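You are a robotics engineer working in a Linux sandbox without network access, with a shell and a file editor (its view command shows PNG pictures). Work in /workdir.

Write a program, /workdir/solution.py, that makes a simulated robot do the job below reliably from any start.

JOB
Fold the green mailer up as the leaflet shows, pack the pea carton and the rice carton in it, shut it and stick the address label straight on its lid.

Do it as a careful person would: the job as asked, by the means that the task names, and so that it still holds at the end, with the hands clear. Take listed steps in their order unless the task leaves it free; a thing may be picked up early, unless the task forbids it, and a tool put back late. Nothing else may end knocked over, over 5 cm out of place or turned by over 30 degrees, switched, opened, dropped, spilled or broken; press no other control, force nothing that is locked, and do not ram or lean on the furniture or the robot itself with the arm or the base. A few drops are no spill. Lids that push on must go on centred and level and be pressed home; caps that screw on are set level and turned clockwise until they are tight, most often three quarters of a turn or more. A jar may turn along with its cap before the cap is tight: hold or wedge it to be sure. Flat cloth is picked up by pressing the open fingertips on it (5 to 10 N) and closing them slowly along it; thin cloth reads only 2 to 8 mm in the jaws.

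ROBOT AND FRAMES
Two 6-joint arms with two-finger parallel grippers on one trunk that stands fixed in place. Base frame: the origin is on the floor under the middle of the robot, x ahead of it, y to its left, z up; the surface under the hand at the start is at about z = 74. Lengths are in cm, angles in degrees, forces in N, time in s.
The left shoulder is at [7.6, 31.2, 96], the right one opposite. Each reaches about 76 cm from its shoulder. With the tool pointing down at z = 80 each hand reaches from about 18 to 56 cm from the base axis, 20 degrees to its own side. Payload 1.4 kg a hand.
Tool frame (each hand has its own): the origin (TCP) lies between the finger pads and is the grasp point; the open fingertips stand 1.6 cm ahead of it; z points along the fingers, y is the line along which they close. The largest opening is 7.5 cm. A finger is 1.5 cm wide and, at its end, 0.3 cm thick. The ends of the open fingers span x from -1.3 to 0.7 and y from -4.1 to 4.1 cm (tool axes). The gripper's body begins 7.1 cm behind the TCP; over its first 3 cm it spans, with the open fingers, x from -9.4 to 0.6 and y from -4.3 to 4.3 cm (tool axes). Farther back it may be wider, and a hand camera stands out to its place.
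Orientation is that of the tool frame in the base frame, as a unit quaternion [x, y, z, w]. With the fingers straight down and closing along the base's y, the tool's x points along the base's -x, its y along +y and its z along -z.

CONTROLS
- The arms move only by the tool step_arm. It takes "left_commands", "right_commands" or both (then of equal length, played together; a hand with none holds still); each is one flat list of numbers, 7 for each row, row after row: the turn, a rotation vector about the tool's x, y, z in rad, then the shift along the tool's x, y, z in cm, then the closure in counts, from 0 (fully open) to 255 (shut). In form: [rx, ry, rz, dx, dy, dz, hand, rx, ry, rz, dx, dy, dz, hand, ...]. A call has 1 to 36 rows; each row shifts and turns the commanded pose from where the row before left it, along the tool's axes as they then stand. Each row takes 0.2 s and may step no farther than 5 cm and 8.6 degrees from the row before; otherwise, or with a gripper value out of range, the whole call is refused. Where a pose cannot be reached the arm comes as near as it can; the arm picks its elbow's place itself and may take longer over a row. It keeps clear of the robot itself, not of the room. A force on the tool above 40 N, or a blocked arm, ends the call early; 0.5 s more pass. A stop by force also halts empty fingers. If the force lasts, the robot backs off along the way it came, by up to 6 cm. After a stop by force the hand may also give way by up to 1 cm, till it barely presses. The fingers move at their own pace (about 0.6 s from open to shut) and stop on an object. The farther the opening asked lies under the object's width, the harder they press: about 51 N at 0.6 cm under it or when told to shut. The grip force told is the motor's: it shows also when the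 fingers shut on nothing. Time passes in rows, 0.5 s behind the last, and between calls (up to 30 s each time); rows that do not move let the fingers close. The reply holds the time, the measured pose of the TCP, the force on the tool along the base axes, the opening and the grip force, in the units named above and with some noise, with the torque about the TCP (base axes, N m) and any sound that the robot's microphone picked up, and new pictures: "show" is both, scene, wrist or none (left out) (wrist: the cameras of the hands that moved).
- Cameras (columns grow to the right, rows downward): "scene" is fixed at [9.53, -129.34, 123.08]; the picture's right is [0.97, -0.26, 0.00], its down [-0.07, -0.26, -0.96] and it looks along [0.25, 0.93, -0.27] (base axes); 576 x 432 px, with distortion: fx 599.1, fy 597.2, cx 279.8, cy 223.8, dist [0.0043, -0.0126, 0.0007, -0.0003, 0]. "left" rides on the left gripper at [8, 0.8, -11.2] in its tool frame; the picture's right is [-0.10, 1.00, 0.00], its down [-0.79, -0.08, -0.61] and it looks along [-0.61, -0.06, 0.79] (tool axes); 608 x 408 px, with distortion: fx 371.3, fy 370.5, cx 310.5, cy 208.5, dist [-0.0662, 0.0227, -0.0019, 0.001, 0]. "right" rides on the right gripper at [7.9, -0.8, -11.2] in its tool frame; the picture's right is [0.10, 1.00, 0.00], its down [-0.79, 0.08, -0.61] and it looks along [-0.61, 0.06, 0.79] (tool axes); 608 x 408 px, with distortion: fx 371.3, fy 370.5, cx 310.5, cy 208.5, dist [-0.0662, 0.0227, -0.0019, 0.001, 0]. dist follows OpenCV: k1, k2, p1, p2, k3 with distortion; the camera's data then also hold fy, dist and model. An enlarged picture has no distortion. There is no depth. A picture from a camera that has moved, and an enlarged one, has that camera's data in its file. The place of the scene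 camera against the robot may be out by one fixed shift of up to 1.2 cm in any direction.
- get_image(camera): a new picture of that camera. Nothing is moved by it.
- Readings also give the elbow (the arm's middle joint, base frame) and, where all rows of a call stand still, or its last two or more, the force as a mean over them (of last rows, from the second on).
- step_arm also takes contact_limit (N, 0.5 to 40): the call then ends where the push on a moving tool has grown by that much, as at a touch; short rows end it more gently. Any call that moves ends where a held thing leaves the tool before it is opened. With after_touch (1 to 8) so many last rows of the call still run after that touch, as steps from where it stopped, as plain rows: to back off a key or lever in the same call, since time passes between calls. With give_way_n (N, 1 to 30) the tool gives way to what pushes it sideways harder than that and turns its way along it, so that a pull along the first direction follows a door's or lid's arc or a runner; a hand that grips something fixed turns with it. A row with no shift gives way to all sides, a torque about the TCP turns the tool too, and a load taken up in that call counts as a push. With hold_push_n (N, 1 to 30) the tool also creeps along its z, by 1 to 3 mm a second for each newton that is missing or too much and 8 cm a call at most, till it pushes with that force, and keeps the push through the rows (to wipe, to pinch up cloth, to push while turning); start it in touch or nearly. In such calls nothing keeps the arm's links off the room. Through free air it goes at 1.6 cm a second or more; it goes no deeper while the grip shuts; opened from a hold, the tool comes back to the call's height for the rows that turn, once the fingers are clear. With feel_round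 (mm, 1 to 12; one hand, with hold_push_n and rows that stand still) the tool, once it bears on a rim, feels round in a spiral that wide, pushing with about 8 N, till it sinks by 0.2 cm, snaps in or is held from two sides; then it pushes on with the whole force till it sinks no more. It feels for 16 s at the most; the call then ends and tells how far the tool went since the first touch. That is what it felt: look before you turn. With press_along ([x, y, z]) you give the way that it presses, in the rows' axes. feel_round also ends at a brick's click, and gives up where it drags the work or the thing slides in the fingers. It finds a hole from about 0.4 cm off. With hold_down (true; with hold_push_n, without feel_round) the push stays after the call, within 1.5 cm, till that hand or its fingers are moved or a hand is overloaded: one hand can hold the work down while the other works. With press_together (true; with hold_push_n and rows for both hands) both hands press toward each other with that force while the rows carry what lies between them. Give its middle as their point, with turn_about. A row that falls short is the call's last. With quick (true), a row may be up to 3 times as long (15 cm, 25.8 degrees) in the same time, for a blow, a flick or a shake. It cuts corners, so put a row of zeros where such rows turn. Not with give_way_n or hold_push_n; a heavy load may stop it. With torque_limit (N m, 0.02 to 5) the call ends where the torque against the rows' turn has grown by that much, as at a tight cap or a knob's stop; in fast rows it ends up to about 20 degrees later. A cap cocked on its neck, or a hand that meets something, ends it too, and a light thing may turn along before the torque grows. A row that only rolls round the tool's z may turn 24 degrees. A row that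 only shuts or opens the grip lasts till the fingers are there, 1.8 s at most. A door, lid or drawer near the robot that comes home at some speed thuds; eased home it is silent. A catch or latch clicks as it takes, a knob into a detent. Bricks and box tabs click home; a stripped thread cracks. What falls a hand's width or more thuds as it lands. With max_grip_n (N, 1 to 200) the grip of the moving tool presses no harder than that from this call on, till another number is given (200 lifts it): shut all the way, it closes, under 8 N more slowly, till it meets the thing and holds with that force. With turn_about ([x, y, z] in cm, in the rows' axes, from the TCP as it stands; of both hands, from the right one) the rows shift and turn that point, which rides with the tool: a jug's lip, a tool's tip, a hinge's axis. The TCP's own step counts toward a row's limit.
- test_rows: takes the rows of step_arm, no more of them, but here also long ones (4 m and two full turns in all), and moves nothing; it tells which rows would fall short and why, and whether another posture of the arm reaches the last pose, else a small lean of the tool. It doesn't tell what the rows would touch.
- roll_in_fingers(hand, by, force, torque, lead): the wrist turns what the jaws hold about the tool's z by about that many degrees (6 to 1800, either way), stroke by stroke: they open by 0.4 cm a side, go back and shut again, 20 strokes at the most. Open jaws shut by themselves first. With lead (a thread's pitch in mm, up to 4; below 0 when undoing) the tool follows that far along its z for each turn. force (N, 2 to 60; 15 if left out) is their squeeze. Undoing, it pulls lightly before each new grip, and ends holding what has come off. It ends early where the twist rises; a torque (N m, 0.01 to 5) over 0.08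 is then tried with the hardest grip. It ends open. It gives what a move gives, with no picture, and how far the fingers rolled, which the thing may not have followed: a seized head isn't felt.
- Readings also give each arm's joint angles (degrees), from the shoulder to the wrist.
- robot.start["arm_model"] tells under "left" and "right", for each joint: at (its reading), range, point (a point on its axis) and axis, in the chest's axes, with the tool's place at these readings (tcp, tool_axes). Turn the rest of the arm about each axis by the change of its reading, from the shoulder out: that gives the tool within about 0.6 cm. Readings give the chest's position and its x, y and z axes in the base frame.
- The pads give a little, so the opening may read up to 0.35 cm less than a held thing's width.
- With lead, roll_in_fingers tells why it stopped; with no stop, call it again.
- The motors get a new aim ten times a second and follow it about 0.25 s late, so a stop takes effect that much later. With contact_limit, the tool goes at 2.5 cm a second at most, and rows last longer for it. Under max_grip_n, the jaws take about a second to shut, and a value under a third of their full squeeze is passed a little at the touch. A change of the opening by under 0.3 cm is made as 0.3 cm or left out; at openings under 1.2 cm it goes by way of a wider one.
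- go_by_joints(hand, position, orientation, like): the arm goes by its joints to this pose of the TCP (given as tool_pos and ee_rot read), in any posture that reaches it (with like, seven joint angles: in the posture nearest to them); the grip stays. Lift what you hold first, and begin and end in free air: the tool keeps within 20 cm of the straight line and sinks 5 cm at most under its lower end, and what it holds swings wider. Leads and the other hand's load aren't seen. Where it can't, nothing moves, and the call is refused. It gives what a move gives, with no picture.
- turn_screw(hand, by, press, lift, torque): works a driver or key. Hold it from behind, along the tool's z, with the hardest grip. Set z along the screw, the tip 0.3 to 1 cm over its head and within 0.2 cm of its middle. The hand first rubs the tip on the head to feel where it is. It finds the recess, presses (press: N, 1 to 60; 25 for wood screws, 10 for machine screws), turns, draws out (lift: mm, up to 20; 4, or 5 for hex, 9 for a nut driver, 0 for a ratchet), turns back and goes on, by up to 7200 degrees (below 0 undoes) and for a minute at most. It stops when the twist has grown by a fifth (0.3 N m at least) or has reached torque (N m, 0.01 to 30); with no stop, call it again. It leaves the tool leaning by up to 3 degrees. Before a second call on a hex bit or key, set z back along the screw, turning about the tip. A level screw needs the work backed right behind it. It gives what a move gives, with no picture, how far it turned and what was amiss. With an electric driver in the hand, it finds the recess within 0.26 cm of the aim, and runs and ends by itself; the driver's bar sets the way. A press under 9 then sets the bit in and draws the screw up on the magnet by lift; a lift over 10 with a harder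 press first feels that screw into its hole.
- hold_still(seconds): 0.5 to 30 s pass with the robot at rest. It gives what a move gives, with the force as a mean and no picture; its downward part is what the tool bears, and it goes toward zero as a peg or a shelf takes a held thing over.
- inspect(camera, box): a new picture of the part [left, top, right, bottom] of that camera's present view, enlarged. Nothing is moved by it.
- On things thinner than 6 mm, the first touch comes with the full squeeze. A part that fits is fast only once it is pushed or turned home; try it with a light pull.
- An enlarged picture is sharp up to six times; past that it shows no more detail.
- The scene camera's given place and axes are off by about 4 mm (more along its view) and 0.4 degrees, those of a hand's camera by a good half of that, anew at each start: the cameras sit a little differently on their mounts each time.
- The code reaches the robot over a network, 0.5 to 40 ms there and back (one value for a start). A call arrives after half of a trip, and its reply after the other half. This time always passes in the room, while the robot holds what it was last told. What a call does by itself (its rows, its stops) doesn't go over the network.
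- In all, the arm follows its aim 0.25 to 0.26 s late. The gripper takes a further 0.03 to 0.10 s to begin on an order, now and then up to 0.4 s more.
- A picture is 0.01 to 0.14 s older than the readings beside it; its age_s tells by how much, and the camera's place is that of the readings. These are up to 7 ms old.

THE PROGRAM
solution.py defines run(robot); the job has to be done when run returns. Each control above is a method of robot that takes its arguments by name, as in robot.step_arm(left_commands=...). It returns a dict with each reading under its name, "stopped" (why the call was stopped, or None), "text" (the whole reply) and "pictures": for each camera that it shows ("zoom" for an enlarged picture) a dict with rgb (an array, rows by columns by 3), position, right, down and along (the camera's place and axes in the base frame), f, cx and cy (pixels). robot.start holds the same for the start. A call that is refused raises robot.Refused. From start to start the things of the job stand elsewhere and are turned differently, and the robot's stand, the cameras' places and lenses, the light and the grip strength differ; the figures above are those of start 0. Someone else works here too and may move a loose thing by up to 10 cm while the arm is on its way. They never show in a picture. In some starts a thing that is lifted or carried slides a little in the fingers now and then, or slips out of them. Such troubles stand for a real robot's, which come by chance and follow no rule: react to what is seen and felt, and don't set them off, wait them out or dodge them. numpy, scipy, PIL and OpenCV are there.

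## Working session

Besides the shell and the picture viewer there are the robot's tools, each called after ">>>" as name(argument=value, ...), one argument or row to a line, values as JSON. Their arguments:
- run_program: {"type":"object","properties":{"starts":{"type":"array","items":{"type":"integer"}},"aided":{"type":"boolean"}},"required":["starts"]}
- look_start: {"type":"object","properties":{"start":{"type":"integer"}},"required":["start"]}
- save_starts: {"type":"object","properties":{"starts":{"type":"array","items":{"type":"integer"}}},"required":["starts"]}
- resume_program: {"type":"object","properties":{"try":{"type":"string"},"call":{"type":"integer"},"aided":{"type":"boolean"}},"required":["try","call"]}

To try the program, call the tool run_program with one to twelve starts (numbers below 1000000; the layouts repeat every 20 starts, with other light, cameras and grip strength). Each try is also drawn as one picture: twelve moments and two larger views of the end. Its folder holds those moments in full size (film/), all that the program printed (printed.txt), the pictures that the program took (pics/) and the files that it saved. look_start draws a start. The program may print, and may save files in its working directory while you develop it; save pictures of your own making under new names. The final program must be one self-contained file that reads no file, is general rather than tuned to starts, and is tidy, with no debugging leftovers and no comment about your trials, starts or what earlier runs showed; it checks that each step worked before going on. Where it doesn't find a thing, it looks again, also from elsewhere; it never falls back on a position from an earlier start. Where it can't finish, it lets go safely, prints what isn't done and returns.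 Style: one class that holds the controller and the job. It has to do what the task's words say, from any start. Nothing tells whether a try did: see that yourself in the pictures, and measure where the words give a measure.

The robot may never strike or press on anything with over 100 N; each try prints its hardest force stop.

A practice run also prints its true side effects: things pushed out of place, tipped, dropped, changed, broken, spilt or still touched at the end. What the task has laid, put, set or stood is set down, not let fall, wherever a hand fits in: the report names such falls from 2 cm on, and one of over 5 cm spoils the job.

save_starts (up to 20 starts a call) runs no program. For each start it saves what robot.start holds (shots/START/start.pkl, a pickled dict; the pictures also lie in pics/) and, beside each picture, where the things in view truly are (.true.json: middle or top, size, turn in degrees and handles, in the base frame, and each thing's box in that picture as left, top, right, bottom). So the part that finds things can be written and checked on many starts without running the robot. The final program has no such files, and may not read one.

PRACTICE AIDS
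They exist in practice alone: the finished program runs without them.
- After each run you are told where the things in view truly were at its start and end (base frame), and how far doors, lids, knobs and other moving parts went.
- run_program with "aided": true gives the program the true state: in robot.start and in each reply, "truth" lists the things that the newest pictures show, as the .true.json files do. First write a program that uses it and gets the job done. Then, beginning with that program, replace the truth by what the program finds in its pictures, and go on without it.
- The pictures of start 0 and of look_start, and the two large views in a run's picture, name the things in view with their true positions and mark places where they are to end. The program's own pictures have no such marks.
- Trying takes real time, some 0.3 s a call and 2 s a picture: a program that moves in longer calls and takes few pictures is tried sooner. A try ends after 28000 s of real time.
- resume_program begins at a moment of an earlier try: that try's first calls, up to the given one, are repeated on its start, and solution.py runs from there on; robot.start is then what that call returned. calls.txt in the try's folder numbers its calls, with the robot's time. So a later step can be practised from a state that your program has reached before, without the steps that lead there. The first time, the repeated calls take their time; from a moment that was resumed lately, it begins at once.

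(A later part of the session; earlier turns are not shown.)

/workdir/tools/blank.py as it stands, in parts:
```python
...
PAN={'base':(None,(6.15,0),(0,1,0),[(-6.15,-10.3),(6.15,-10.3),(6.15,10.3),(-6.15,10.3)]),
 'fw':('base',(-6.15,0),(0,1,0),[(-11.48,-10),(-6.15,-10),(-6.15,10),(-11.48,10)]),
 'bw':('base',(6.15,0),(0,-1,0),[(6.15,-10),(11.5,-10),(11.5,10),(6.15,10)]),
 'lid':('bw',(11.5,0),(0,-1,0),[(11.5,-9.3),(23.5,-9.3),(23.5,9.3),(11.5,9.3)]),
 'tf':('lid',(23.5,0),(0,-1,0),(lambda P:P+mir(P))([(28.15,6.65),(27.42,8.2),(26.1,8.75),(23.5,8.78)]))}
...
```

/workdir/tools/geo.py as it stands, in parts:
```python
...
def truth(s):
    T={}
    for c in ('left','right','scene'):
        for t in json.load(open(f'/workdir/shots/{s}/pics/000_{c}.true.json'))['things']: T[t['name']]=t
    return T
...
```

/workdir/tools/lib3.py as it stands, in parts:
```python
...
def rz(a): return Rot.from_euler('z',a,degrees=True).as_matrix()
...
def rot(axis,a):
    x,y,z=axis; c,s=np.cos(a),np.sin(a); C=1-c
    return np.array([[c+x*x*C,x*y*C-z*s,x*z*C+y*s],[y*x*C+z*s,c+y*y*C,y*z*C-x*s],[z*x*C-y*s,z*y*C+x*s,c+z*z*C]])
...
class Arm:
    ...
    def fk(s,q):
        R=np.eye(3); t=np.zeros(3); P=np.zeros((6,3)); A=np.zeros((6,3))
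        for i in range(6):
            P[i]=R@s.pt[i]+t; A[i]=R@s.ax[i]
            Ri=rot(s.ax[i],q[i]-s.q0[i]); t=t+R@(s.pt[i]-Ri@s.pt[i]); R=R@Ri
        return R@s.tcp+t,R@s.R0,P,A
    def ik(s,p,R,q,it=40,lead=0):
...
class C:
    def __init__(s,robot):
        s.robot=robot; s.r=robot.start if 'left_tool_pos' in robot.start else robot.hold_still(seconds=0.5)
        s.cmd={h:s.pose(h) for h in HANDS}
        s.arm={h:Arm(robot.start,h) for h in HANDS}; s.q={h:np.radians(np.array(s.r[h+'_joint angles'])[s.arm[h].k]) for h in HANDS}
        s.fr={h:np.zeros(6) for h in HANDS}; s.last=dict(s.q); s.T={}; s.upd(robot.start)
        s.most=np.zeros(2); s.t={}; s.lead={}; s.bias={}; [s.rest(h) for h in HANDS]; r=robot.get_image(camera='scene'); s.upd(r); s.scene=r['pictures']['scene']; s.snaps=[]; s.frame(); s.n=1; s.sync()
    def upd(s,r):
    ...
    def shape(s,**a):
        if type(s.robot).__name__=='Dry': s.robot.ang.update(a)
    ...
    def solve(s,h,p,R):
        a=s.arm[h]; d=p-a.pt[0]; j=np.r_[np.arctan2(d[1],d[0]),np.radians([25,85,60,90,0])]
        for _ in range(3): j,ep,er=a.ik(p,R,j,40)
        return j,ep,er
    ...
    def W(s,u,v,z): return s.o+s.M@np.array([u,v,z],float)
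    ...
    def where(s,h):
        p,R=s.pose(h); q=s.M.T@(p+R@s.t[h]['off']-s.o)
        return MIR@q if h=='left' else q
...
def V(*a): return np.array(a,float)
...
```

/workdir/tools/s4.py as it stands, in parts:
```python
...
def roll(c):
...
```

View /tmp/s.png

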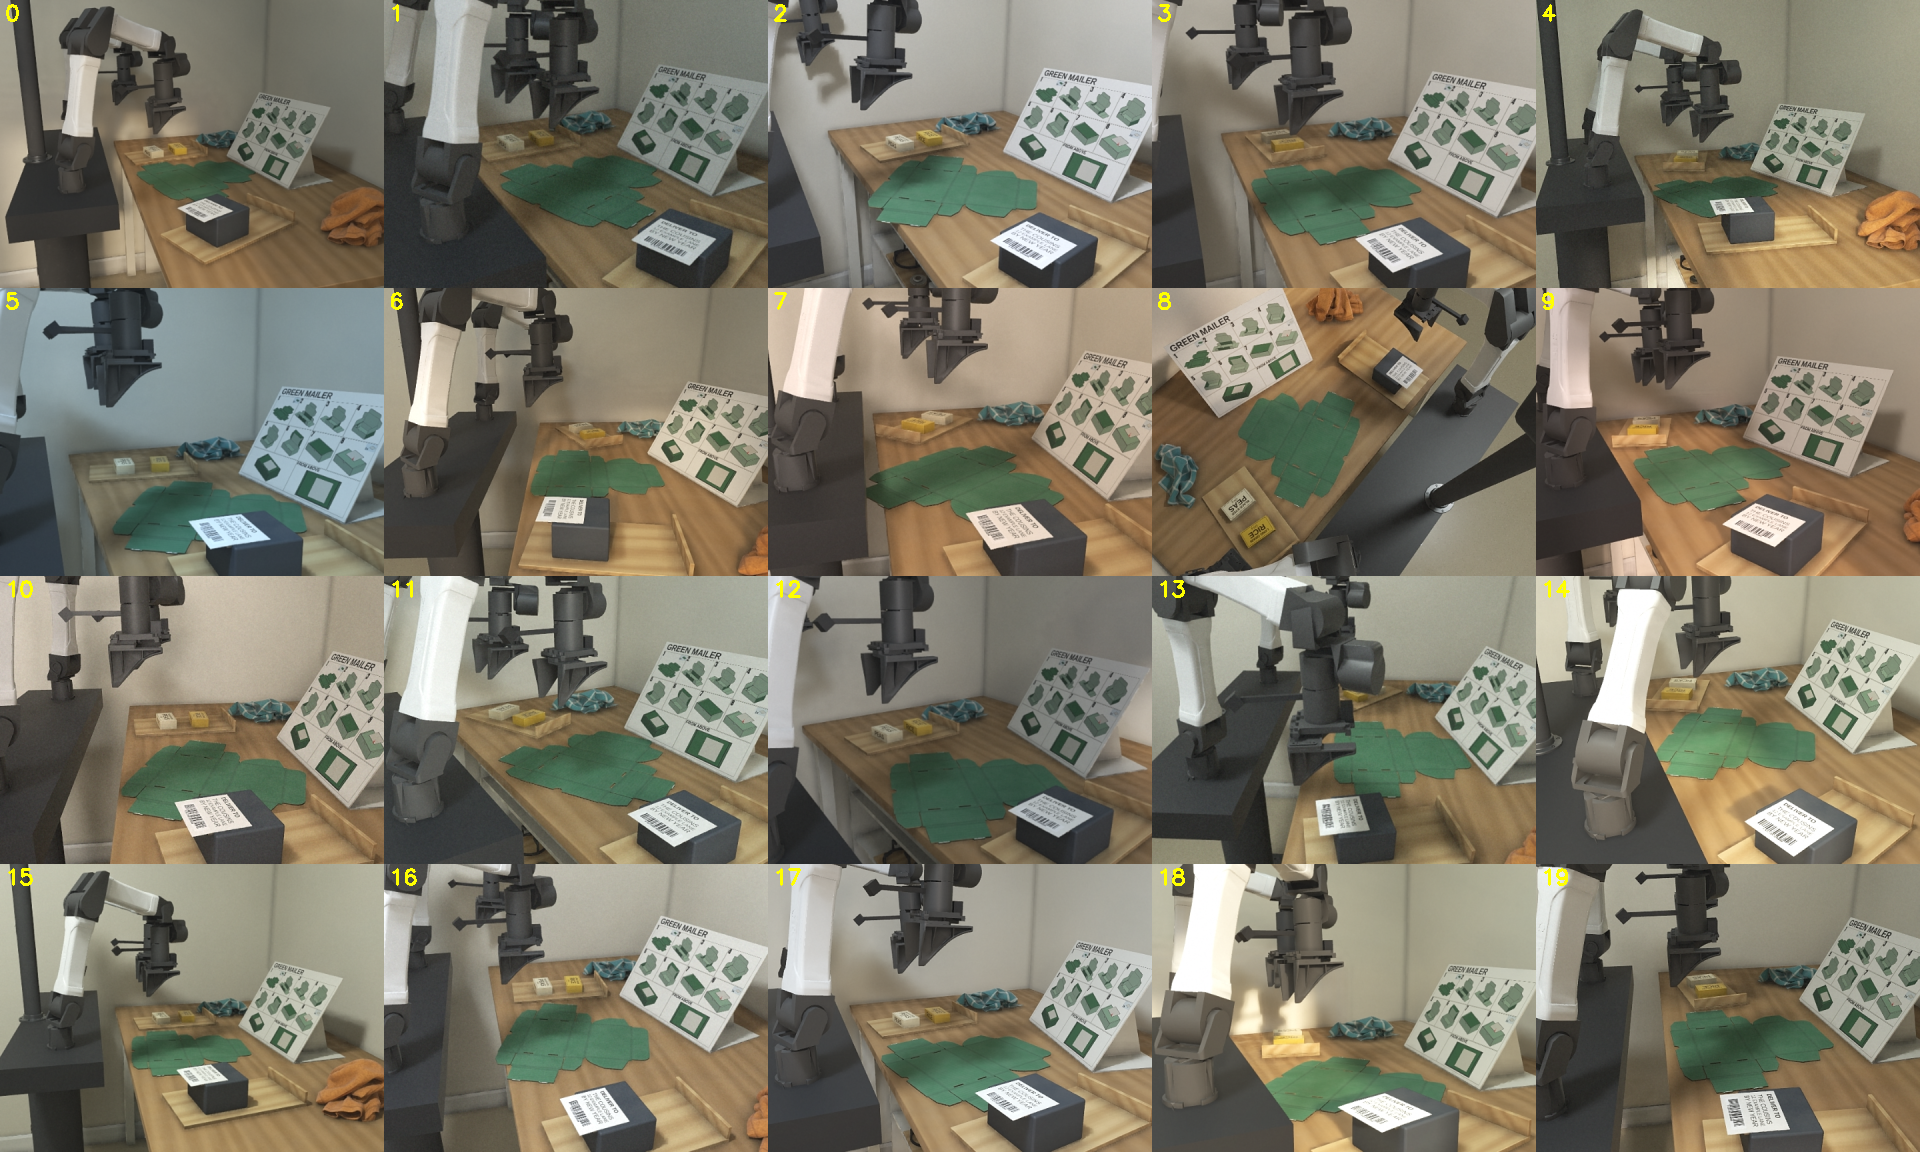

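```bash
cd /workdir; python3 - <<'E'
import cv2,numpy as np,pickle
ims=[]
for i in range(0,20,2):
  for c in ('left','right'):
    im=cv2.imread(f'shots/{i+(i%4==0)*(i>0)}/pics/000_{c}.png'); im=cv2.resize(im,(384,258),interpolation=cv2.INTER_AREA); cv2.putText(im,str(i+(i%4==0)*(i>0))+c[0],(5,20),0,0.7,(0,255,255),2); ims.append(im)
cv2.imwrite('/tmp/s.png',np.vstack([np.hstack(ims[i:i+4]) for i in range(0,20,4)]))
d=pickle.load(open('runs/023_start9/cal.pkl','rb'))
for k,v in d.items():
    print(k,type(v),len(v))
v=list(d.values())[0]
def show(x,p=''):
    if isinstance(x,dict):
        for k,v in x.items(): 
            if isinstance(v,dict): print(p,k); show(v,p+'  ')
            else: print(p,k,getattr(v,'shape',str(v)[:100]))
    elif isinstance(x,(list,tuple)):
        for v in x[:4]: show(v,p+' ') if isinstance(v,dict) else print(p,getattr(v,'shape',str(v)[:100]))
show(v)
s=pickle.load(open('shots/0/start.pkl','rb')); show(s['pictures']['left'])
for i in range(20):
    s=pickle.load(open(f'shots/{i}/start.pkl','rb')); print(i,s['left_tool_pos'],s['right_tool_pos'],[round(s['pictures'][c]['f']) for c in ('left','right','scene')],s['pictures']['left']['rgb'].shape[:2],s['pictures']['scene']['rgb'].shape[:2])
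E
```

```text
start <class 'dict'> 23
T <class 'dict'> 16
rows <class 'list'> 110
press <class 'list'> 30
views <class 'list'> 14
side <class 'list'> 4
 stopped None
 text clock: 0.0
left_tool_pos: [30.92, 11.88, 96.62]
left_ee_rot: [0.003, 1.0, -0.001, -0.005]
left_wrist
 clock 0.0
 left_tool_pos [30.92, 11.88, 96.62]
 left_ee_rot [0.003, 1.0, -0.001, -0.005]
 left_wrist_force [0.0, -0.4, 0.1]
 left_ft_torque [0.01, 0.02, -0.01]
 left_width 7.49
 left_grasp_force 0.1
 left_joint angles [31.5, 16.4, 0.0, 89.1, 75.0, 89.6, 31.3]
 left_elbow [14.01, 25.1, 121.33]
 right_tool_pos [29.64, -15.21, 100.49]
 right_ee_rot [-0.001, 1.0, 0.004, -0.001]
 right_wrist_force [-0.8, 0.0, 0.7]
 right_ft_torque [-0.01, -0.02, 0.0]
 right_width 7.49
 right_grasp_force 0.2
 right_joint angles [27.6, 10.0, 0.0, 88.0, 81.9, 89.6, 27.5]
 right_elbow [11.8, -26.91, 122.0]
 chest position [0.01, -0.0, 96.0]
 chest axes [[1.0, 0.0, 0.0], [0.0, 1.0, 0.0], [0.0, 0.0, 1.0]]
 truth [{'name': 'green mailer', 'centre': [36.7, -9.1, 74.1], 'size': [20.6, 12.3, 0.3], 'yaw': -88.0, 'ti
 arm_model
   left
     at [31.54, 16.38, 0.0, 89.06, 75.04, 89.57, 31.26]
     range [[-148.0, 173.0], [-88.0, 118.0], [0.0, 0.0], [2.0, 175.0], [-88.0, 88.0], [2.0, 178.0], [-118.0, 11
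     point [[6.0, 30.0, -4.09], [7.7, 28.95, 0.0], [7.7, 28.95, 0.0], [14.05, 25.06, 25.33], [35.54, 11.87, 24.
     axis [[0.0, 0.0, -1.0], [0.5231, 0.8523, 0.0], [0.0, 0.0, 0.0], [0.5231, 0.8523, 0.0], [0.5231, 0.8523, 0
     slides [False, False, False, False, False, False, False]
     tcp [30.9, 11.89, 0.61]
     tool_axes [[-0.9999, 0.0049, 0.0111], [0.0049, 1.0, -0.002], [-0.0111, -0.0019, -0.9999]]
   right
     at [27.61, 10.01, 0.0, 88.01, 81.94, 89.62, 27.54]
     range [[-148.0, 173.0], [-88.0, 118.0], [0.0, 0.0], [2.0, 175.0], [-88.0, 88.0], [2.0, 178.0], [-118.0, 11
     point [[6.0, -30.0, -4.09], [7.77, -29.07, 0.0], [7.77, -29.07, 0.0], [11.84, -26.94, 26.0], [34.08, -15.3
     axis [[0.0, 0.0, 1.0], [-0.4635, 0.8861, 0.0], [0.0, 0.0, 0.0], [-0.4635, 0.8861, 0.0], [-0.4635, 0.8861,
     slides [False, False, False, False, False, False, False]
     tcp [29.64, -15.21, 4.5]
     tool_axes [[-1.0, -0.0013, 0.0024], [-0.0013, 1.0, 0.0062], [-0.0024, 0.0062, -1.0]]
 position (3,)
 right (3,)
 down (3,)
 along (3,)
 f 371.3
 cx 310.5
 cy 208.5
 fy 370.5
 dist (5,)
 model radial
 age_s 0.035
 rgb (408, 608, 3)
0 [25.19, 47.97, 96.4] [30.9, -11.96, 96.59] [371, 371, 599] (408, 608) (432, 576)
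1 [31.02, 12.44, 96.61] [30.96, -12.67, 96.58] [371, 371, 599] (408, 608) (432, 576)
2 [28.07, 43.7, 101.78] [30.12, -14.35, 99.67] [371, 371, 599] (408, 608) (432, 576)
3 [29.5, 15.81, 99.87] [34.75, -18.79, 96.57] [371, 371, 599] (408, 608) (432, 576)
4 [31.92, 9.38, 96.66] [35.19, -23.92, 96.57] [371, 371, 599] (408, 608) (432, 576)
5 [28.11, 17.85, 102.98] [26.54, -6.65, 101.35] [371, 371, 591] (408, 608) (432, 576)
6 [20.8, 51.4, 96.55] [26.69, -5.42, 100.2] [371, 371, 488] (408, 608) (432, 576)
7 [28.36, 17.54, 101.28] [31.13, -11.83, 99.76] [371, 371, 599] (408, 608) (432, 576)
8 [19.73, 52.18, 96.52] [30.43, -38.72, 96.5] [371, 371, 472] (408, 608) (432, 576)
9 [30.92, 11.88, 96.62] [29.64, -15.21, 100.49] [371, 371, 599] (408, 608) (432, 576)
10 [29.06, 16.14, 98.72] [25.63, -8.94, 99.66] [371, 371, 569] (408, 608) (432, 576)
11 [32.08, 9.9, 96.63] [35.09, -17.99, 96.56] [371, 371, 599] (408, 608) (432, 576)
12 [26.75, 46.15, 102.45] [31.32, -11.5, 99.79] [371, 371, 599] (408, 608) (432, 576)
13 [28.71, 17.03, 100.47] [28.97, -41.84, 96.38] [371, 371, 509] (408, 608) (432, 576)
14 [16.28, 53.67, 101.17] [27.11, 2.97, 98.7] [371, 371, 599] (408, 608) (432, 576)
15 [31.36, 11.49, 96.65] [30.89, -12.36, 96.6] [371, 371, 599] (408, 608) (432, 576)
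16 [26.84, 45.33, 96.37] [31.24, -11.32, 96.61] [371, 371, 582] (408, 608) (432, 576)
17 [32.18, 9.48, 96.55] [28.94, -16.94, 102.72] [371, 371, 599] (408, 608) (432, 576)
18 [31.16, 24.08, 96.52] [26.76, -5.77, 96.62] [371, 371, 599] (408, 608) (432, 576)
19 [30.57, 25.05, 101.51] [27.01, -2.63, 96.61] [371, 371, 599] (408, 608) (432, 576)
```

View /tmp/s.png

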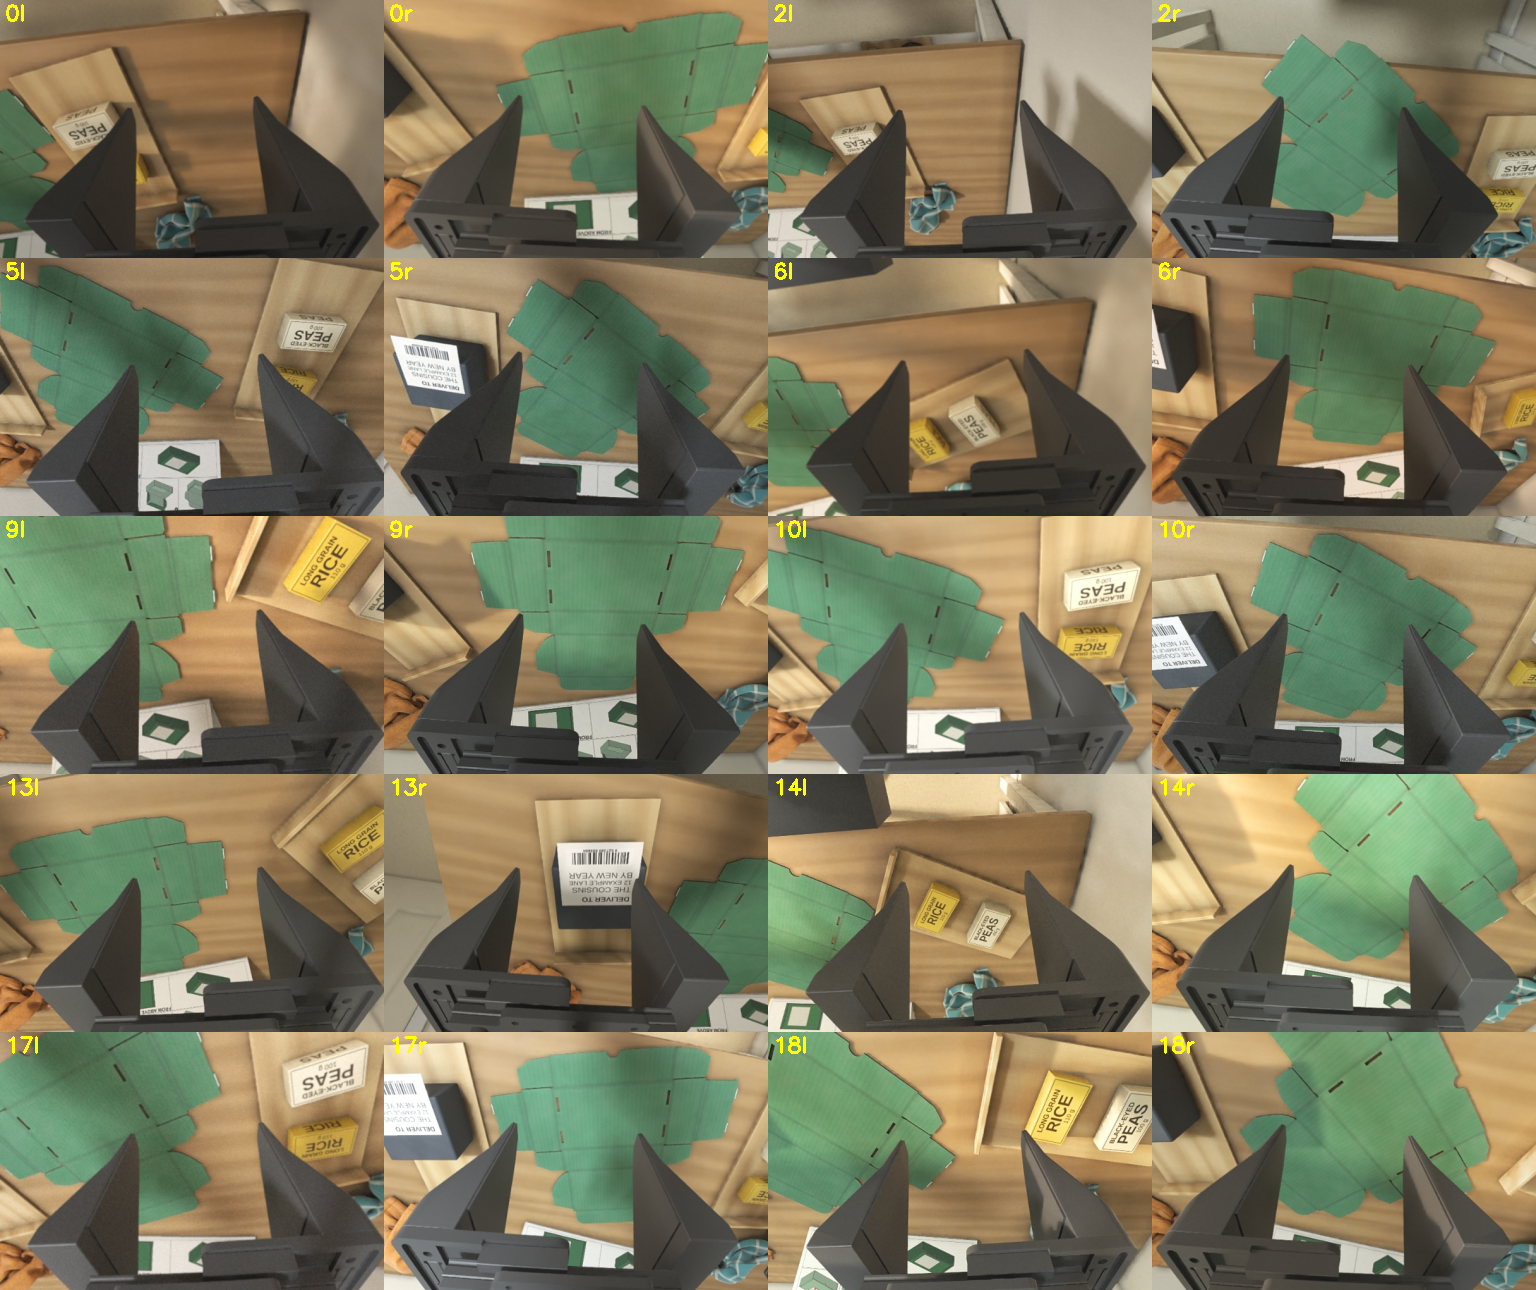

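```bash
cd /workdir; python3 - <<'E'
import pickle,numpy as np
d=pickle.load(open('runs/023_start9/cal.pkl','rb'))
v=d['views'][0]; print(type(v),[type(x) for x in v] if not isinstance(v,dict) else v.keys())
for v in d['views']:
    r=[x for x in v if isinstance(x,dict)] if not isinstance(v,dict) else [v]
    print([list(x.keys())[:8] for x in r][:2]); break
import cv2,json
# colour statistics
def px(s,cam,P):
    c=pickle.load(open(f'shots/{s}/start.pkl','rb'))['pictures'][cam]; d=np.array(P)-c['position']; z=d@c['along']
    u,v=int(c['f']*(d@c['right'])/z+c['cx']),int(c['f']*(d@c['down'])/z+c['cy'])
    if 3<u<c['rgb'].shape[1]-3 and 3<v<c['rgb'].shape[0]-3: return c['rgb'][v-2:v+3,u-2:u+3].reshape(-1,3).mean(0).round().astype(int)
import sys; sys.path.insert(0,'tools'); from geo import truth
for s in range(20):
    T=truth(s); m=T['green mailer']['centre']
    print(s,[ (px(s,c,m)) for c in ('left','right','scene')],'wood',px(s,'scene',(m[0]+22,m[1]-22,74)))
E
```

```text
<class 'tuple'> [<class 'str'>, <class 'dict'>, <class 'dict'>, <class 'dict'>]
[['left', 'right'], ['stopped', 'text', 'taken']]
0 [None, array([ 90, 107,  76]), array([62, 85, 59])] wood [117  97  70]
1 [array([60, 93, 71]), array([ 74, 107,  79]), array([46, 69, 51])] wood [112  97  68]
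2 [None, array([ 92, 142, 109]), array([ 78, 119,  97])] wood [162 135 102]
3 [array([ 77, 109,  81]), array([ 78, 120,  91]), array([64, 94, 71])] wood [147 118  86]
4 [array([ 90, 133,  95]), array([ 79, 118,  85]), array([61, 90, 68])] wood [176 139  89]
5 [array([ 74, 111,  87]), array([ 71, 111,  86]), array([46, 77, 65])] wood [122 117  98]
6 [None, array([ 75, 101,  70]), array([63, 88, 62])] wood [158 121  80]
7 [array([ 72, 105,  76]), array([ 69, 108,  80]), array([62, 84, 59])] wood [139 104  68]
8 [None, None, array([ 66, 102,  76])] wood [163 127  83]
9 [array([114, 165, 119]), array([ 94, 141, 102]), array([ 91, 116,  84])] wood [134 100  68]
10 [array([104, 158, 119]), array([ 77, 117,  88]), array([65, 93, 68])] wood [150 120  83]
11 [array([ 76, 124,  94]), array([ 75, 122,  91]), array([ 69, 105,  81])] wood [137 117  83]
12 [None, array([ 98, 150, 114]), array([55, 86, 69])] wood [51 57 63]
13 [array([ 98, 146, 106]), None, array([ 83, 127,  96])] wood [140 115  79]
14 [array([141, 190, 135]), array([137, 197, 140]), array([107, 152, 107])] wood [167 136  94]
15 [array([66, 95, 68]), array([ 89, 136, 100]), array([ 66, 100,  73])] wood [157 131  90]
16 [None, array([ 75, 116,  87]), array([ 77, 120,  93])] wood [165 138  99]
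17 [array([107, 153, 118]), array([104, 153, 119]), array([ 75, 113,  88])] wood [183 162 122]
18 [array([106, 153, 102]), array([102, 146,  97]), array([ 98, 136,  92])] wood [159 129  87]
19 [array([54, 82, 58]), array([54, 82, 57]), array([49, 74, 53])] wood [126 100  69]
```

```bash
cd /workdir; cat > tools/vis0.py <<'E'
import numpy as np, cv2
from scipy.spatial.transform import Rotation as Rot
from blank import PAN
from lib3 import rot, rz, V
HALFX={'fw':[(-6.15,-10.05),(-6.15,10.05),(-11.48,10.05),(-11.48,-10.05)]}
def view(p,tcp=None):
    rgb=p['rgb']; K=np.array([[p['f'],0,p['cx']],[0,p.get('fy',p['f']),p['cy']],[0,0,1.]])
    if np.any(p.get('dist',0)): rgb=cv2.undistort(rgb,K,np.array(p['dist']))
    f=cv2.GaussianBlur(rgb.astype('f4'),(0,0),0.8)+4; R,G,B=f[...,0],f[...,1],f[...,2]
    green=np.minimum((G-R)/(G+R),2*(G-B)/(G+B)); wood=(R-B)/(R+B)
    A=np.array([p['right'],p['down'],p['along']]); A=Rot.from_matrix(A).as_matrix()
    return dict(rgb=rgb,K=K,pos=np.array(p['position']),A=A,pivot=np.array(p['position'] if tcp is None else tcp),green=green,wood=wood,sig=(G-R)/(G+R),lum=f.mean(-1))
def camera(v,d):
    Q=Rot.from_rotvec(np.radians(d[3:])).as_matrix(); return v['pivot']+d[:3]+Q@(v['pos']-v['pivot']),v['A']@Q.T
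def project(v,X,d=np.zeros(6)):
    pos,A=camera(v,d); c=(X-pos)@(v['K']@A).T; return c[...,:2]/np.maximum(c[...,2:],1)
def sample(im,uv): return cv2.remap(im,uv[...,0].astype('f4'),uv[...,1].astype('f4'),cv2.INTER_LINEAR,borderMode=cv2.BORDER_CONSTANT,borderValue=np.nan)
def rim(P,step=0.8):
    P=np.array(P,float); 
    if cv2.contourArea(P.astype('f4'),True)<0: P=P[::-1]
    X=[];N=[]
    for a,b in zip(P,np.roll(P,-1,0)):
        L=np.linalg.norm(b-a); k=max(1,round(L/step)); X+=[a+(b-a)*(i+.5)/k for i in range(k)]; N+=[(b-a)/L]*k
    z=np.zeros((len(X),1)); return np.c_[P,P[:,:1]*0],np.c_[X,z],np.c_[N,z]
RIM={n:rim(p[3]) for n,p in PAN.items()}
def mailer(s):
    T={None:(rz(s['phi']),V(s['x'],s['y'],74.15))}; out=[]
    for n,(par,pt,ax,_) in PAN.items():
        R0,t0=T[par]; R=rot(ax,np.radians(s.get(n,0))); p=V(*pt,0); T[n]=(R0@R,t0+R0@(p-R@p)); out.append((*T[n],RIM[n]))
    return out
def fit(views,model,state,free,cam=(0.01,0.01),ranges=(3,2,1.2,0.8,0.5,0.4,0.4),d0=None,draw=None):
    keys=list(free); x0=np.r_[[state.get(k,0) for k in keys],np.zeros(6*len(views)) if d0 is None else np.ravel(d0)]; n=len(keys)
    sg=np.r_[[free[k] for k in keys],np.tile(np.repeat(cam,3),len(views))]; x=x0.copy(); parts=lambda x:model(dict(state,**dict(zip(keys,x))))
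    for L in ranges:
        Hs=np.diag(1/sg**2); g=(x0-x)/sg**2; P0=parts(x); PJ=[parts(x+np.eye(len(x))[k]*0.05) for k in range(n)]; stat=[]
        for iv,v in enumerate(views):
            d=x[n+6*iv:n+6*iv+6]; pos=camera(v,d)[0]; side=[0.15*np.sign((pos-t)@R[:,2])*V(0,0,1) for R,t,_ in P0]
            pts=lambda Ps:np.vstack([(r[1]+s)@R.T+t for (R,t,r),s in zip(Ps,side)])
            X=pts(P0); uv=project(v,X,d); Tn=np.vstack([r[2]@R.T*np.sign(s[2]) for (R,t,r),s in zip(P0,side)])
            e=project(v,X+0.05*Tn,d)-uv; e/=np.linalg.norm(e,axis=1)[:,None]+1e-9; nrm=np.c_[-e[:,1],e[:,0]]
            scale=v['K'][0,0]/np.linalg.norm(X-pos,axis=1); mask=np.zeros(v['green'].shape,'u1')
            for (R,t,r),s in zip(P0,side): cv2.fillPoly(mask,[np.clip(project(v,(r[0]+s)@R.T+t,d)*8,-3e4,3e4).astype('i4')],1,shift=3)
            ok=np.all([sample(mask.astype('f4'),(uv+nrm*(1.5+k*scale)[:,None])[None])[0]<0.3 for k in (0.15,0.45)],0)
            if not ok.any(): continue
            tt=np.linspace(-1,1,41); span=np.maximum(L*scale,5); Q=uv[:,None]+nrm[:,None]*(tt*span[:,None])[...,None]
            G=sample(v['green'],Q); S=sample(v['sig'],Q); gap=np.maximum(2.5,0.2*scale)
            ins=sample(v['green'],Q-nrm[:,None]*gap[:,None,None]); out=sample(v['wood'],Q+nrm[:,None]*gap[:,None,None]); og=sample(v['green'],Q+nrm[:,None]*gap[:,None,None])
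            mid=S-0.02; cross=(mid[:,:-1]>0)&(mid[:,1:]<=0)&(ins[:,:-1]>0.07)&(out[:,1:]>0.14)&(og[:,1:]<0)
            cost=np.where(cross,abs(tt[:-1]),9); j=cost.argmin(1); i=np.arange(len(j)); seen=ok&(cost[i,j]<9)
            r=((tt[j]+0.05*mid[i,j]/(mid[i,j]-mid[i,j+1]+1e-9))*span/scale)[seen]
            J=np.zeros((seen.sum(),len(x))); dot=lambda u:((u-uv)*nrm).sum(1)[seen]/scale[seen]/0.05
            for k in range(n): J[:,k]=dot(project(v,pts(PJ[k]),d))
            for k in range(6): J[:,n+6*iv+k]=dot(project(v,X,d+np.eye(6)[k]*0.05))
            w=1/(1+(r/(0.3*L))**2)/(0.25+0.3*L)**2; Hs+=J.T@(J*w[:,None]); g+=J.T@(w*r); stat.append((int(ok.sum()),int(seen.sum()),round(float(np.median(abs(r))),2) if len(r) else 9))
            if draw is not None and L==ranges[-1]:
                im=v['rgb'].copy()
                for u,a,b in zip(uv,ok,seen):
                    if a: cv2.circle(im,(int(u[0]*8),int(u[1]*8)),10,(255,255,0) if b else (255,0,0),-1,cv2.LINE_AA,3)
                v['drawn']=im
        x=x+np.linalg.solve(Hs,g)
    return dict(state,**dict(zip(keys,x))),x[n:].reshape(-1,6),stat,np.sqrt(np.diag(np.linalg.inv(Hs)))
E
cat > /tmp/t1.py <<'E'
import sys,pickle,time; sys.path.insert(0,'/workdir/tools')
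from vis0 import *; from geo import truth
np.set_printoptions(precision=2,suppress=True,linewidth=170)
ims=[]
for s in range(20):
    st=pickle.load(open(f'/workdir/shots/{s}/start.pkl','rb')); m=truth(s)['green mailer']; S=dict(x=m['centre'][0],y=m['centre'][1],phi=m['yaw']+90)
    for h in ('left','right'):
        if abs(st[h+'_tool_pos'][1]-S['y'])>25: continue
        v=view(st['pictures'][h],st[h+'_tool_pos']); t=time.time()
        _,d,stat,sd=fit([v],mailer,S,{},cam=(1,5),draw=1,ranges=(4,3,3,2,1.2,0.8,0.5,0.4,0.4)); print(s,h[0],d[0],stat,sd); ims.append(cv2.resize(v['drawn'],(456,306),interpolation=cv2.INTER_AREA))
print(time.time()-t)
cv2.imwrite('/tmp/s.png',np.vstack([np.hstack(ims[i:i+3]) for i in range(0,9,3)])[...,::-1])
E
python3 /tmp/t1.py
```

```text
0 r [-0.38  0.62  0.19  2.97 -4.2   0.41] [(199, 151, 0.03)] [0.16 0.29 0.21 0.44 0.34 0.25]
1 l [ 0.14  0.19 -0.58  0.6   2.26  1.68] [(170, 129, 0.02)] [0.17 0.17 0.3  0.31 0.49 0.21]
1 r [ 0.08 -0.09 -0.28  1.57  0.88 -0.64] [(203, 158, 0.03)] [0.14 0.3  0.17 0.46 0.29 0.27]
2 r [ 0.06 -0.42  0.01 -1.05  4.64 -1.19] [(209, 94, 0.02)] [0.21 0.36 0.33 0.46 0.47 0.34]
3 l [ 0.35  0.46 -0.25  2.63 -0.4  -2.29] [(166, 131, 0.02)] [0.17 0.22 0.42 0.37 0.51 0.23]
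3 r [ 0.28  0.03 -0.23  0.35 -1.6   0.23] [(143, 112, 0.02)] [0.14 0.33 0.34 0.55 0.43 0.3 ]
4 r [-0.19  0.39  0.06  2.46 -3.94 -0.16] [(142, 123, 0.02)] [0.18 0.34 0.22 0.56 0.37 0.29]
5 l [-0.04 -0.86 -0.46 -1.46 -3.42  4.05] [(188, 159, 0.02)] [0.25 0.28 0.21 0.32 0.37 0.24]
5 r [ 0.54 -0.72 -0.25 -3.07  0.16 -0.42] [(208, 167, 0.03)] [0.15 0.25 0.25 0.35 0.36 0.2 ]
6 r [-0.79  0.98  0.15  3.95 -2.43  2.74] [(207, 177, 0.02)] [0.11 0.29 0.2  0.4  0.26 0.22]
7 l [-0.16  0.18 -0.08  0.31  0.15 -2.26] [(114, 83, 0.02)] [0.51 0.33 0.67 0.58 0.75 0.45]
7 r [ 0.47 -0.3   0.21 -1.44  1.25  0.06] [(150, 121, 0.02)] [0.27 0.32 0.17 0.47 0.54 0.28]
9 l [-0.12 -0.6  -0.08 -2.14 -1.7   1.66] [(133, 109, 0.02)] [0.19 0.2  0.4  0.41 0.54 0.23]
9 r [-0.22  0.25 -0.    1.28 -1.93 -1.92] [(167, 142, 0.02)] [0.14 0.34 0.16 0.51 0.26 0.23]
10 l [-0.47 -0.3   0.38 -2.84 -2.56 -1.23] [(186, 157, 0.02)] [0.21 0.25 0.21 0.35 0.32 0.24]
10 r [-0.28  0.52 -0.42  1.15 -0.38 -1.61] [(208, 162, 0.03)] [0.13 0.26 0.23 0.37 0.33 0.21]
11 l [ 0.1   0.65 -0.43  1.92  2.93  1.23] [(168, 123, 0.03)] [0.16 0.16 0.27 0.27 0.43 0.2 ]
11 r [ 0.14 -0.1  -0.05 -1.56 -0.93 -0.57] [(200, 152, 0.03)] [0.17 0.28 0.17 0.42 0.34 0.26]
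12 r [ 0.13 -0.28 -0.18 -1.28  1.06 -4.67] [(206, 144, 0.03)] [0.14 0.33 0.23 0.43 0.32 0.25]
13 l [ 0.17 -0.19 -0.04  0.57 -0.92 -0.54] [(195, 144, 0.02)] [0.16 0.26 0.29 0.37 0.36 0.24]
14 r [ 0.66 -0.58 -0.29 -1.76 -0.08  4.04] [(173, 133, 0.01)] [0.17 0.24 0.21 0.35 0.37 0.21]
15 l [-0.12  0.44 -0.06 -0.91  2.28  0.64] [(142, 116, 0.02)] [0.18 0.22 0.37 0.42 0.51 0.24]
15 r [-0.25  0.09  0.45 -0.09 -0.51  0.55] [(175, 146, 0.03)] [0.11 0.32 0.15 0.49 0.26 0.24]
16 r [-0.01 -0.16  0.02  0.69 -0.66 -4.51] [(195, 149, 0.03)] [0.13 0.27 0.2  0.42 0.32 0.23]
17 l [ 0.5  -0.52 -0.13 -0.43 -1.82 -5.32] [(135, 103, 0.02)] [0.18 0.24 0.36 0.44 0.51 0.3 ]
17 r [ 0.58 -0.6  -0.03 -2.06  4.18  3.25] [(207, 164, 0.03)] [0.16 0.38 0.17 0.54 0.28 0.26]
18 l [-0.33  0.12  0.07 -2.07 -0.31 -0.06] [(109, 77, 0.02)] [0.38 0.28 0.74 0.57 0.91 0.43]
18 r [ 0.9  -0.41 -0.34 -2.83 -0.32  2.79] [(167, 126, 0.02)] [0.18 0.26 0.18 0.41 0.41 0.24]
19 l [ 0.03  0.15  0.11  1.26 -2.77 -0.6 ] [(143, 121, 0.03)] [0.2  0.3  0.41 0.48 0.54 0.24]
19 r [ 0.12  0.41 -0.16  1.64 -1.67 -4.13] [(192, 150, 0.02)] [0.1  0.28 0.2  0.44 0.26 0.26]
0.025481700897216797
```

View /tmp/s.png

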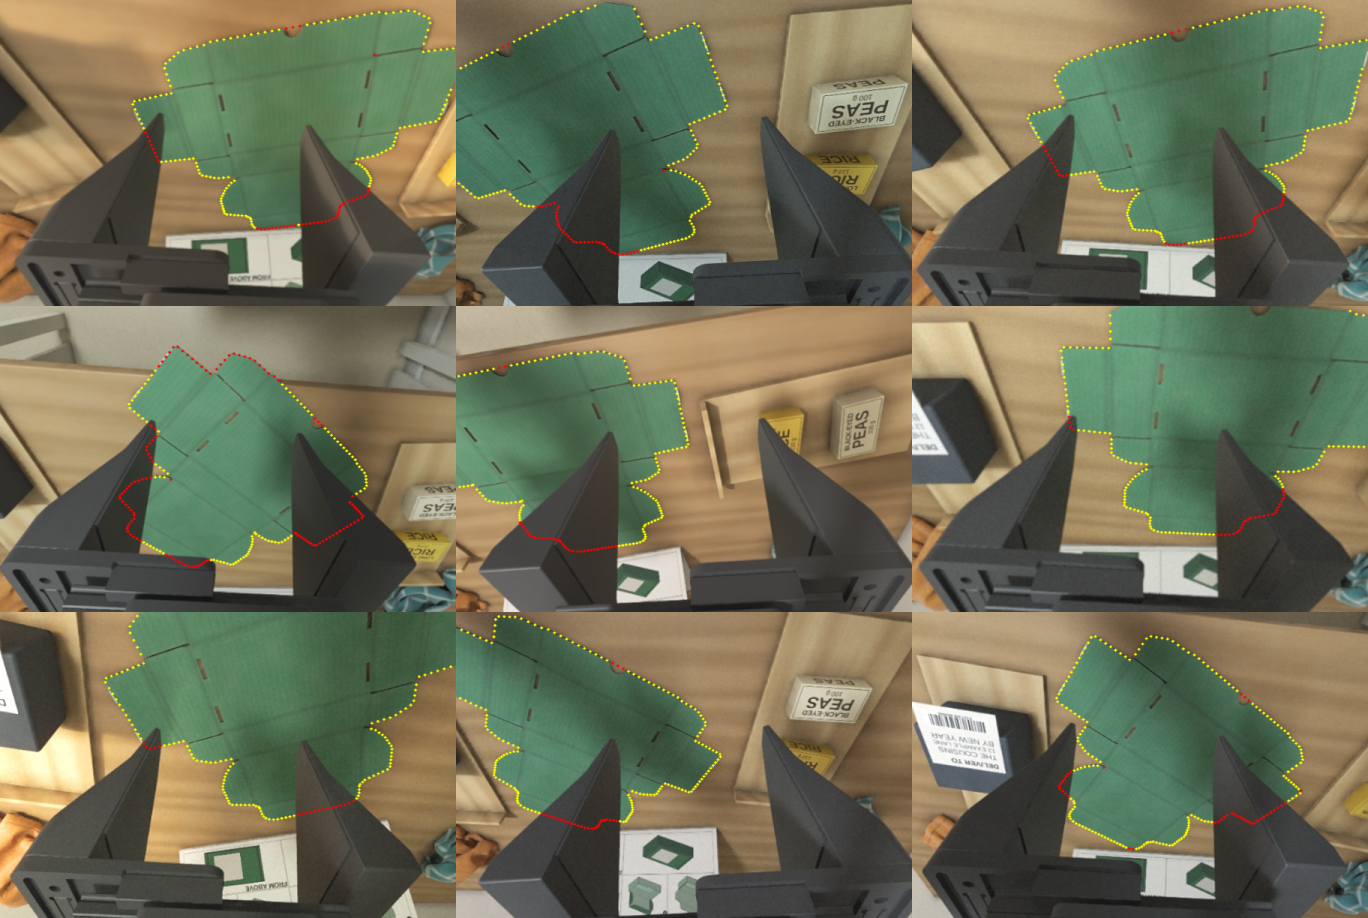

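```bash
cd /workdir; cat > /tmp/t2.py <<'E'
import sys,pickle,time; sys.path.insert(0,'/workdir/tools')
from vis0 import *; from lib3 import Arm,logm
np.set_printoptions(precision=2,suppress=True,linewidth=170)
for s in (9,3):
    d=pickle.load(open(f'/workdir/runs/023_start{s}/cal.pkl','rb')); m=d['T']['green mailer']; S=dict(x=m['centre'][0],y=m['centre'][1],phi=m['yaw']+90)
    if s==9: print([ (type(x),list(x.keys())[:9]) if isinstance(x,dict) else x for x in d['views'][0]])
    D={'left':[],'right':[]}
    for h,a,r,pic in d['views']:
        dicts=[x for x in (a,r,pic)]
        rd=[x for x in dicts if h+'_tool_pos' in x]; pc=[x for x in dicts if 'rgb' in x][0]
        print(h,[list(x)[:3] for x in dicts],a[h] if s==9 else ''); break
E
python3 /tmp/t2.py 2>&1 | cut -c1-700
```

```text
['left', (<class 'dict'>, ['left', 'right']), (<class 'dict'>, ['stopped', 'text', 'taken']), (<class 'dict'>, ['position', 'right', 'down', 'along', 'f', 'cx', 'cy', 'fy', 'dist'])]
left [['left', 'right'], ['stopped', 'text', 'taken'], ['position', 'right', 'down']] (array([33.08, -3.22, 89.55]), array([[-0.97, -0.03,  0.26],
       [-0.03,  1.  ,  0.01],
       [-0.26,  0.  , -0.97]]))
left [['left', 'right'], ['stopped', 'text', 'taken'], ['position', 'right', 'down']] 
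```

```bash
cd /workdir; cat > /tmp/t2.py <<'E'
import sys,pickle,time; sys.path.insert(0,'/workdir/tools')
from vis0 import *; from lib3 import Arm,logm
np.set_printoptions(precision=2,suppress=True,linewidth=170)
for s in (9,3):
    d=pickle.load(open(f'/workdir/runs/023_start{s}/cal.pkl','rb')); m=d['T']['green mailer']; S=dict(x=m['centre'][0],y=m['centre'][1],phi=m['yaw']+90); st=pickle.load(open(f'/workdir/shots/{s}/start.pkl','rb'))
    for h in ('left','right'):
        a=Arm(st,h); v0=view(st['pictures'][h]); R0=Rot.from_quat(st[h+'_ee_rot']).as_matrix(); Rm=R0.T@v0['A'].T; pm=R0.T@(v0['pos']-st[h+'_tool_pos']); Js=[];Es=[];W=[]
        for hh,_,r,pic in d['views']:
            if hh!=h: continue
            v=view(pic); R=v['A'].T@Rm.T; p=v['pos']-R@pm; v['pivot']=p; q=a.q0
            for _ in range(3): q,ep,er=a.ik(p,R,q)
            _,dd,stat,sd=fit([v],mailer,S,{},cam=(1,5),draw=1,ranges=(4,3,3,2,1.2,0.8,0.5,0.4,0.4)); _,_,P,A=a.fk(q)
            print(s,h[0],np.degrees(q).round(),dd[0],stat); Js.append(np.vstack([np.cross(A,p-P).T*np.pi/180,A.T])); Es.append(dd[0]); W.append(1/sd)
        J=np.vstack(Js); E=np.hstack(Es); w=np.hstack(W); x=np.linalg.solve((J*w[:,None]**2).T@J+np.eye(6)/9,J.T@(w**2*E)); print('offsets',x); print((E-J@x).reshape(-1,6))
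E
python3 /tmp/t2.py 2>&1 | cut -c1-200
```

```text
9 l [ 51.  33.  80.  58. 102.  52.] [-0.32 -0.57 -0.17 -2.65 -0.68  1.22] [(129, 105, 0.02)]
9 l [ 45.  18. 108.  40.  90. -44.] [-0.58 -0.81  0.04 -2.62 -0.76  1.01] [(154, 109, 0.02)]
9 l [ 65.  42.  81.  52. 100. -24.] [-0.65 -0.55 -0.05 -1.94  0.58  1.15] [(90, 53, 0.02)]
9 l [ 38.  11. 107.  31.  90.  -4.] [-0.2  -0.56  0.32 -2.65 -1.1   0.23] [(121, 120, 0.02)]
9 l [ 30.  25. 113.  35.  80.  32.] [-0.   -0.39 -0.03 -2.14 -1.62  1.27] [(123, 66, 0.02)]
9 l [ 42.  18. 124.  -2.  87.  18.] [-0.26 -0.35  0.51 -2.45 -0.81  0.29] [(128, 123, 0.02)]
9 l [49. 54. 53. 86. 91.  6.] [-0.31 -0.77 -0.74 -2.26 -1.22  2.19] [(156, 112, 0.02)]
offsets [ 0.45 -1.44  2.57 -3.57 -0.91  1.89]
[[-0.11  0.28 -0.1   0.3   0.16 -0.  ]
 [-0.22 -0.25  0.26  0.04  0.06 -0.17]
 [-0.15  0.05  0.16  1.03  0.81 -0.17]
 [ 0.09  0.13  0.33  0.23 -0.28 -0.47]
 [ 0.19  0.24  0.02 -0.12 -0.35 -0.02]
 [ 0.29  0.15  0.11  0.53 -0.39 -0.1 ]
 [-0.14  0.13 -0.38 -0.08  0.05  0.6 ]]
9 r [ 29.   7. 115.  45.  96.  25.] [-0.21  0.11  0.09  1.89 -1.72 -1.5 ] [(127, 105, 0.02)]
9 r [ 13.   1. 128.  40.  82. -79.] [ 0.04 -0.13  0.3   1.12 -1.33 -1.44] [(184, 139, 0.02)]
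9 r [ 48.   9. 130.  33.  98. -45.] [-0.22 -0.01  0.18  1.74 -0.63 -1.67] [(95, 60, 0.01)]
9 r [  6.  -2. 120.  37.  72. -36.] [-0.12 -0.1   0.26  1.41 -1.3  -1.06] [(124, 123, 0.02)]
9 r [ -1.  21. 120.  40.  77.  -4.] [ 0.09 -0.09  0.    0.65 -2.07 -1.68] [(122, 65, 0.02)]
9 r [ 10.   3. 139.   5.  64. -12.] [-0.09 -0.29  0.28  1.52 -1.05 -1.12] [(127, 126, 0.02)]
9 r [ 30.  30.  96.  70.  98. -17.] [-0.07  0.21 -0.22  1.23 -2.25 -2.19] [(135, 126, 0.02)]
offsets [-0.5  -1.73  1.82 -2.09 -0.58  1.35]
[[-0.29  0.07 -0.03  0.09 -0.26  0.18]
 [ 0.11 -0.05  0.23 -0.11  0.25  0.25]
 [-0.16  0.06  0.15 -0.4   0.25  0.08]
 [-0.07 -0.06  0.06  0.16  0.15  0.34]
 [ 0.01 -0.12 -0.14  0.12 -0.34  0.14]
 [-0.   -0.24 -0.11  0.13  0.13  0.08]
 [-0.04  0.2  -0.17 -0.05 -0.46 -0.25]]
3 l [ 43.  38.  71.  60. 100.  44.] [ 0.42  0.4  -0.4   3.28 -0.67 -1.64] [(122, 98, 0.03)]
3 l [ 36.  24. 100.  43.  88. -53.] [ 0.42 -0.16 -0.28  2.63 -0.56 -2.09] [(163, 103, 0.02)]
3 l [ 56.  43.  79.  51. 100. -33.] [ 0.66  0.11 -0.24  2.77 -1.26 -2.18] [(93, 55, 0.02)]
3 l [ 30.  18.  98.  34.  86. -12.] [ 0.36 -0.09 -0.43  3.21 -0.66 -1.14] [(123, 116, 0.02)]
3 l [ 23.  33. 100.  41.  80.  25.] [ 0.31  0.31 -0.56  2.66 -0.43 -2.24] [(123, 57, 0.02)]
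3 l [ 34.  23. 115.   2.  82.  11.] [ 0.6   0.24 -0.71  3.15 -0.86 -0.46] [(120, 113, 0.02)]
3 l [41. 58. 44. 86. 92. -0.] [ 0.7   0.16 -0.37  2.2  -0.8  -2.42] [(164, 109, 0.02)]
offsets [ 0.47  1.85 -1.95  1.03  2.24 -1.94]
[[ 0.02  0.22  0.12  0.52  0.13  0.28]
 [-0.24 -0.2  -0.06 -0.02  0.25 -0.24]
 [ 0.14  0.18  0.05  0.34  0.06 -0.07]
 [-0.28 -0.23 -0.06  0.29  0.12 -0.14]
 [-0.11 -0.    0.07  0.19 -0.03 -0.11]
 [-0.05  0.18 -0.08  0.34  0.24  0.05]
 [ 0.34 -0.13  0.16  0.07 -0.27  0.28]]
3 r [28. 19. 99. 48. 96. 24.] [ 0.22  0.05 -0.01  0.36 -1.34  0.16] [(125, 103, 0.02)]
3 r [ 15.  13. 114.  41.  82. -78.] [ 0.13  0.6   0.19  0.17 -1.77  0.33] [(173, 125, 0.02)]
3 r [ 44.  19. 116.  36.  97. -49.] [ 0.05  0.37  0.    1.01 -1.14  0.47] [(93, 59, 0.02)]
3 r [ 10.  11. 106.  37.  74. -34.] [ 0.25  0.32  0.26 -0.21 -1.74  0.2 ] [(119, 117, 0.02)]
3 r [  3.  31. 104.  45.  77.  -0.] [ 0.33 -0.01 -0.27 -0.08 -1.89  0.33] [(124, 63, 0.02)]
3 r [ 13.  14. 125.   6.  66.  -9.] [ 0.39 -0.03  0.24 -0.16 -1.72 -0.14] [(122, 120, 0.02)]
3 r [ 29.  43.  73.  79.  98. -18.] [ 0.33  0.4  -0.52  0.77 -1.67  0.03] [(133, 121, 0.02)]
offsets [ 0.38 -0.63  1.06 -2.17  0.19  0.14]
[[-0.07 -0.33  0.02 -0.32  0.29 -0.04]
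 [-0.2   0.33  0.17 -0.11 -0.06  0.12]
 [-0.1  -0.01  0.02 -0.09  0.26  0.25]
 [-0.07  0.05  0.17 -0.38 -0.04  0.02]
 [-0.02 -0.2  -0.12  0.03 -0.17  0.09]
 [ 0.21 -0.29  0.05 -0.45 -0.06 -0.31]
 [ 0.04  0.03 -0.23  0.1  -0.02 -0.27]]
```

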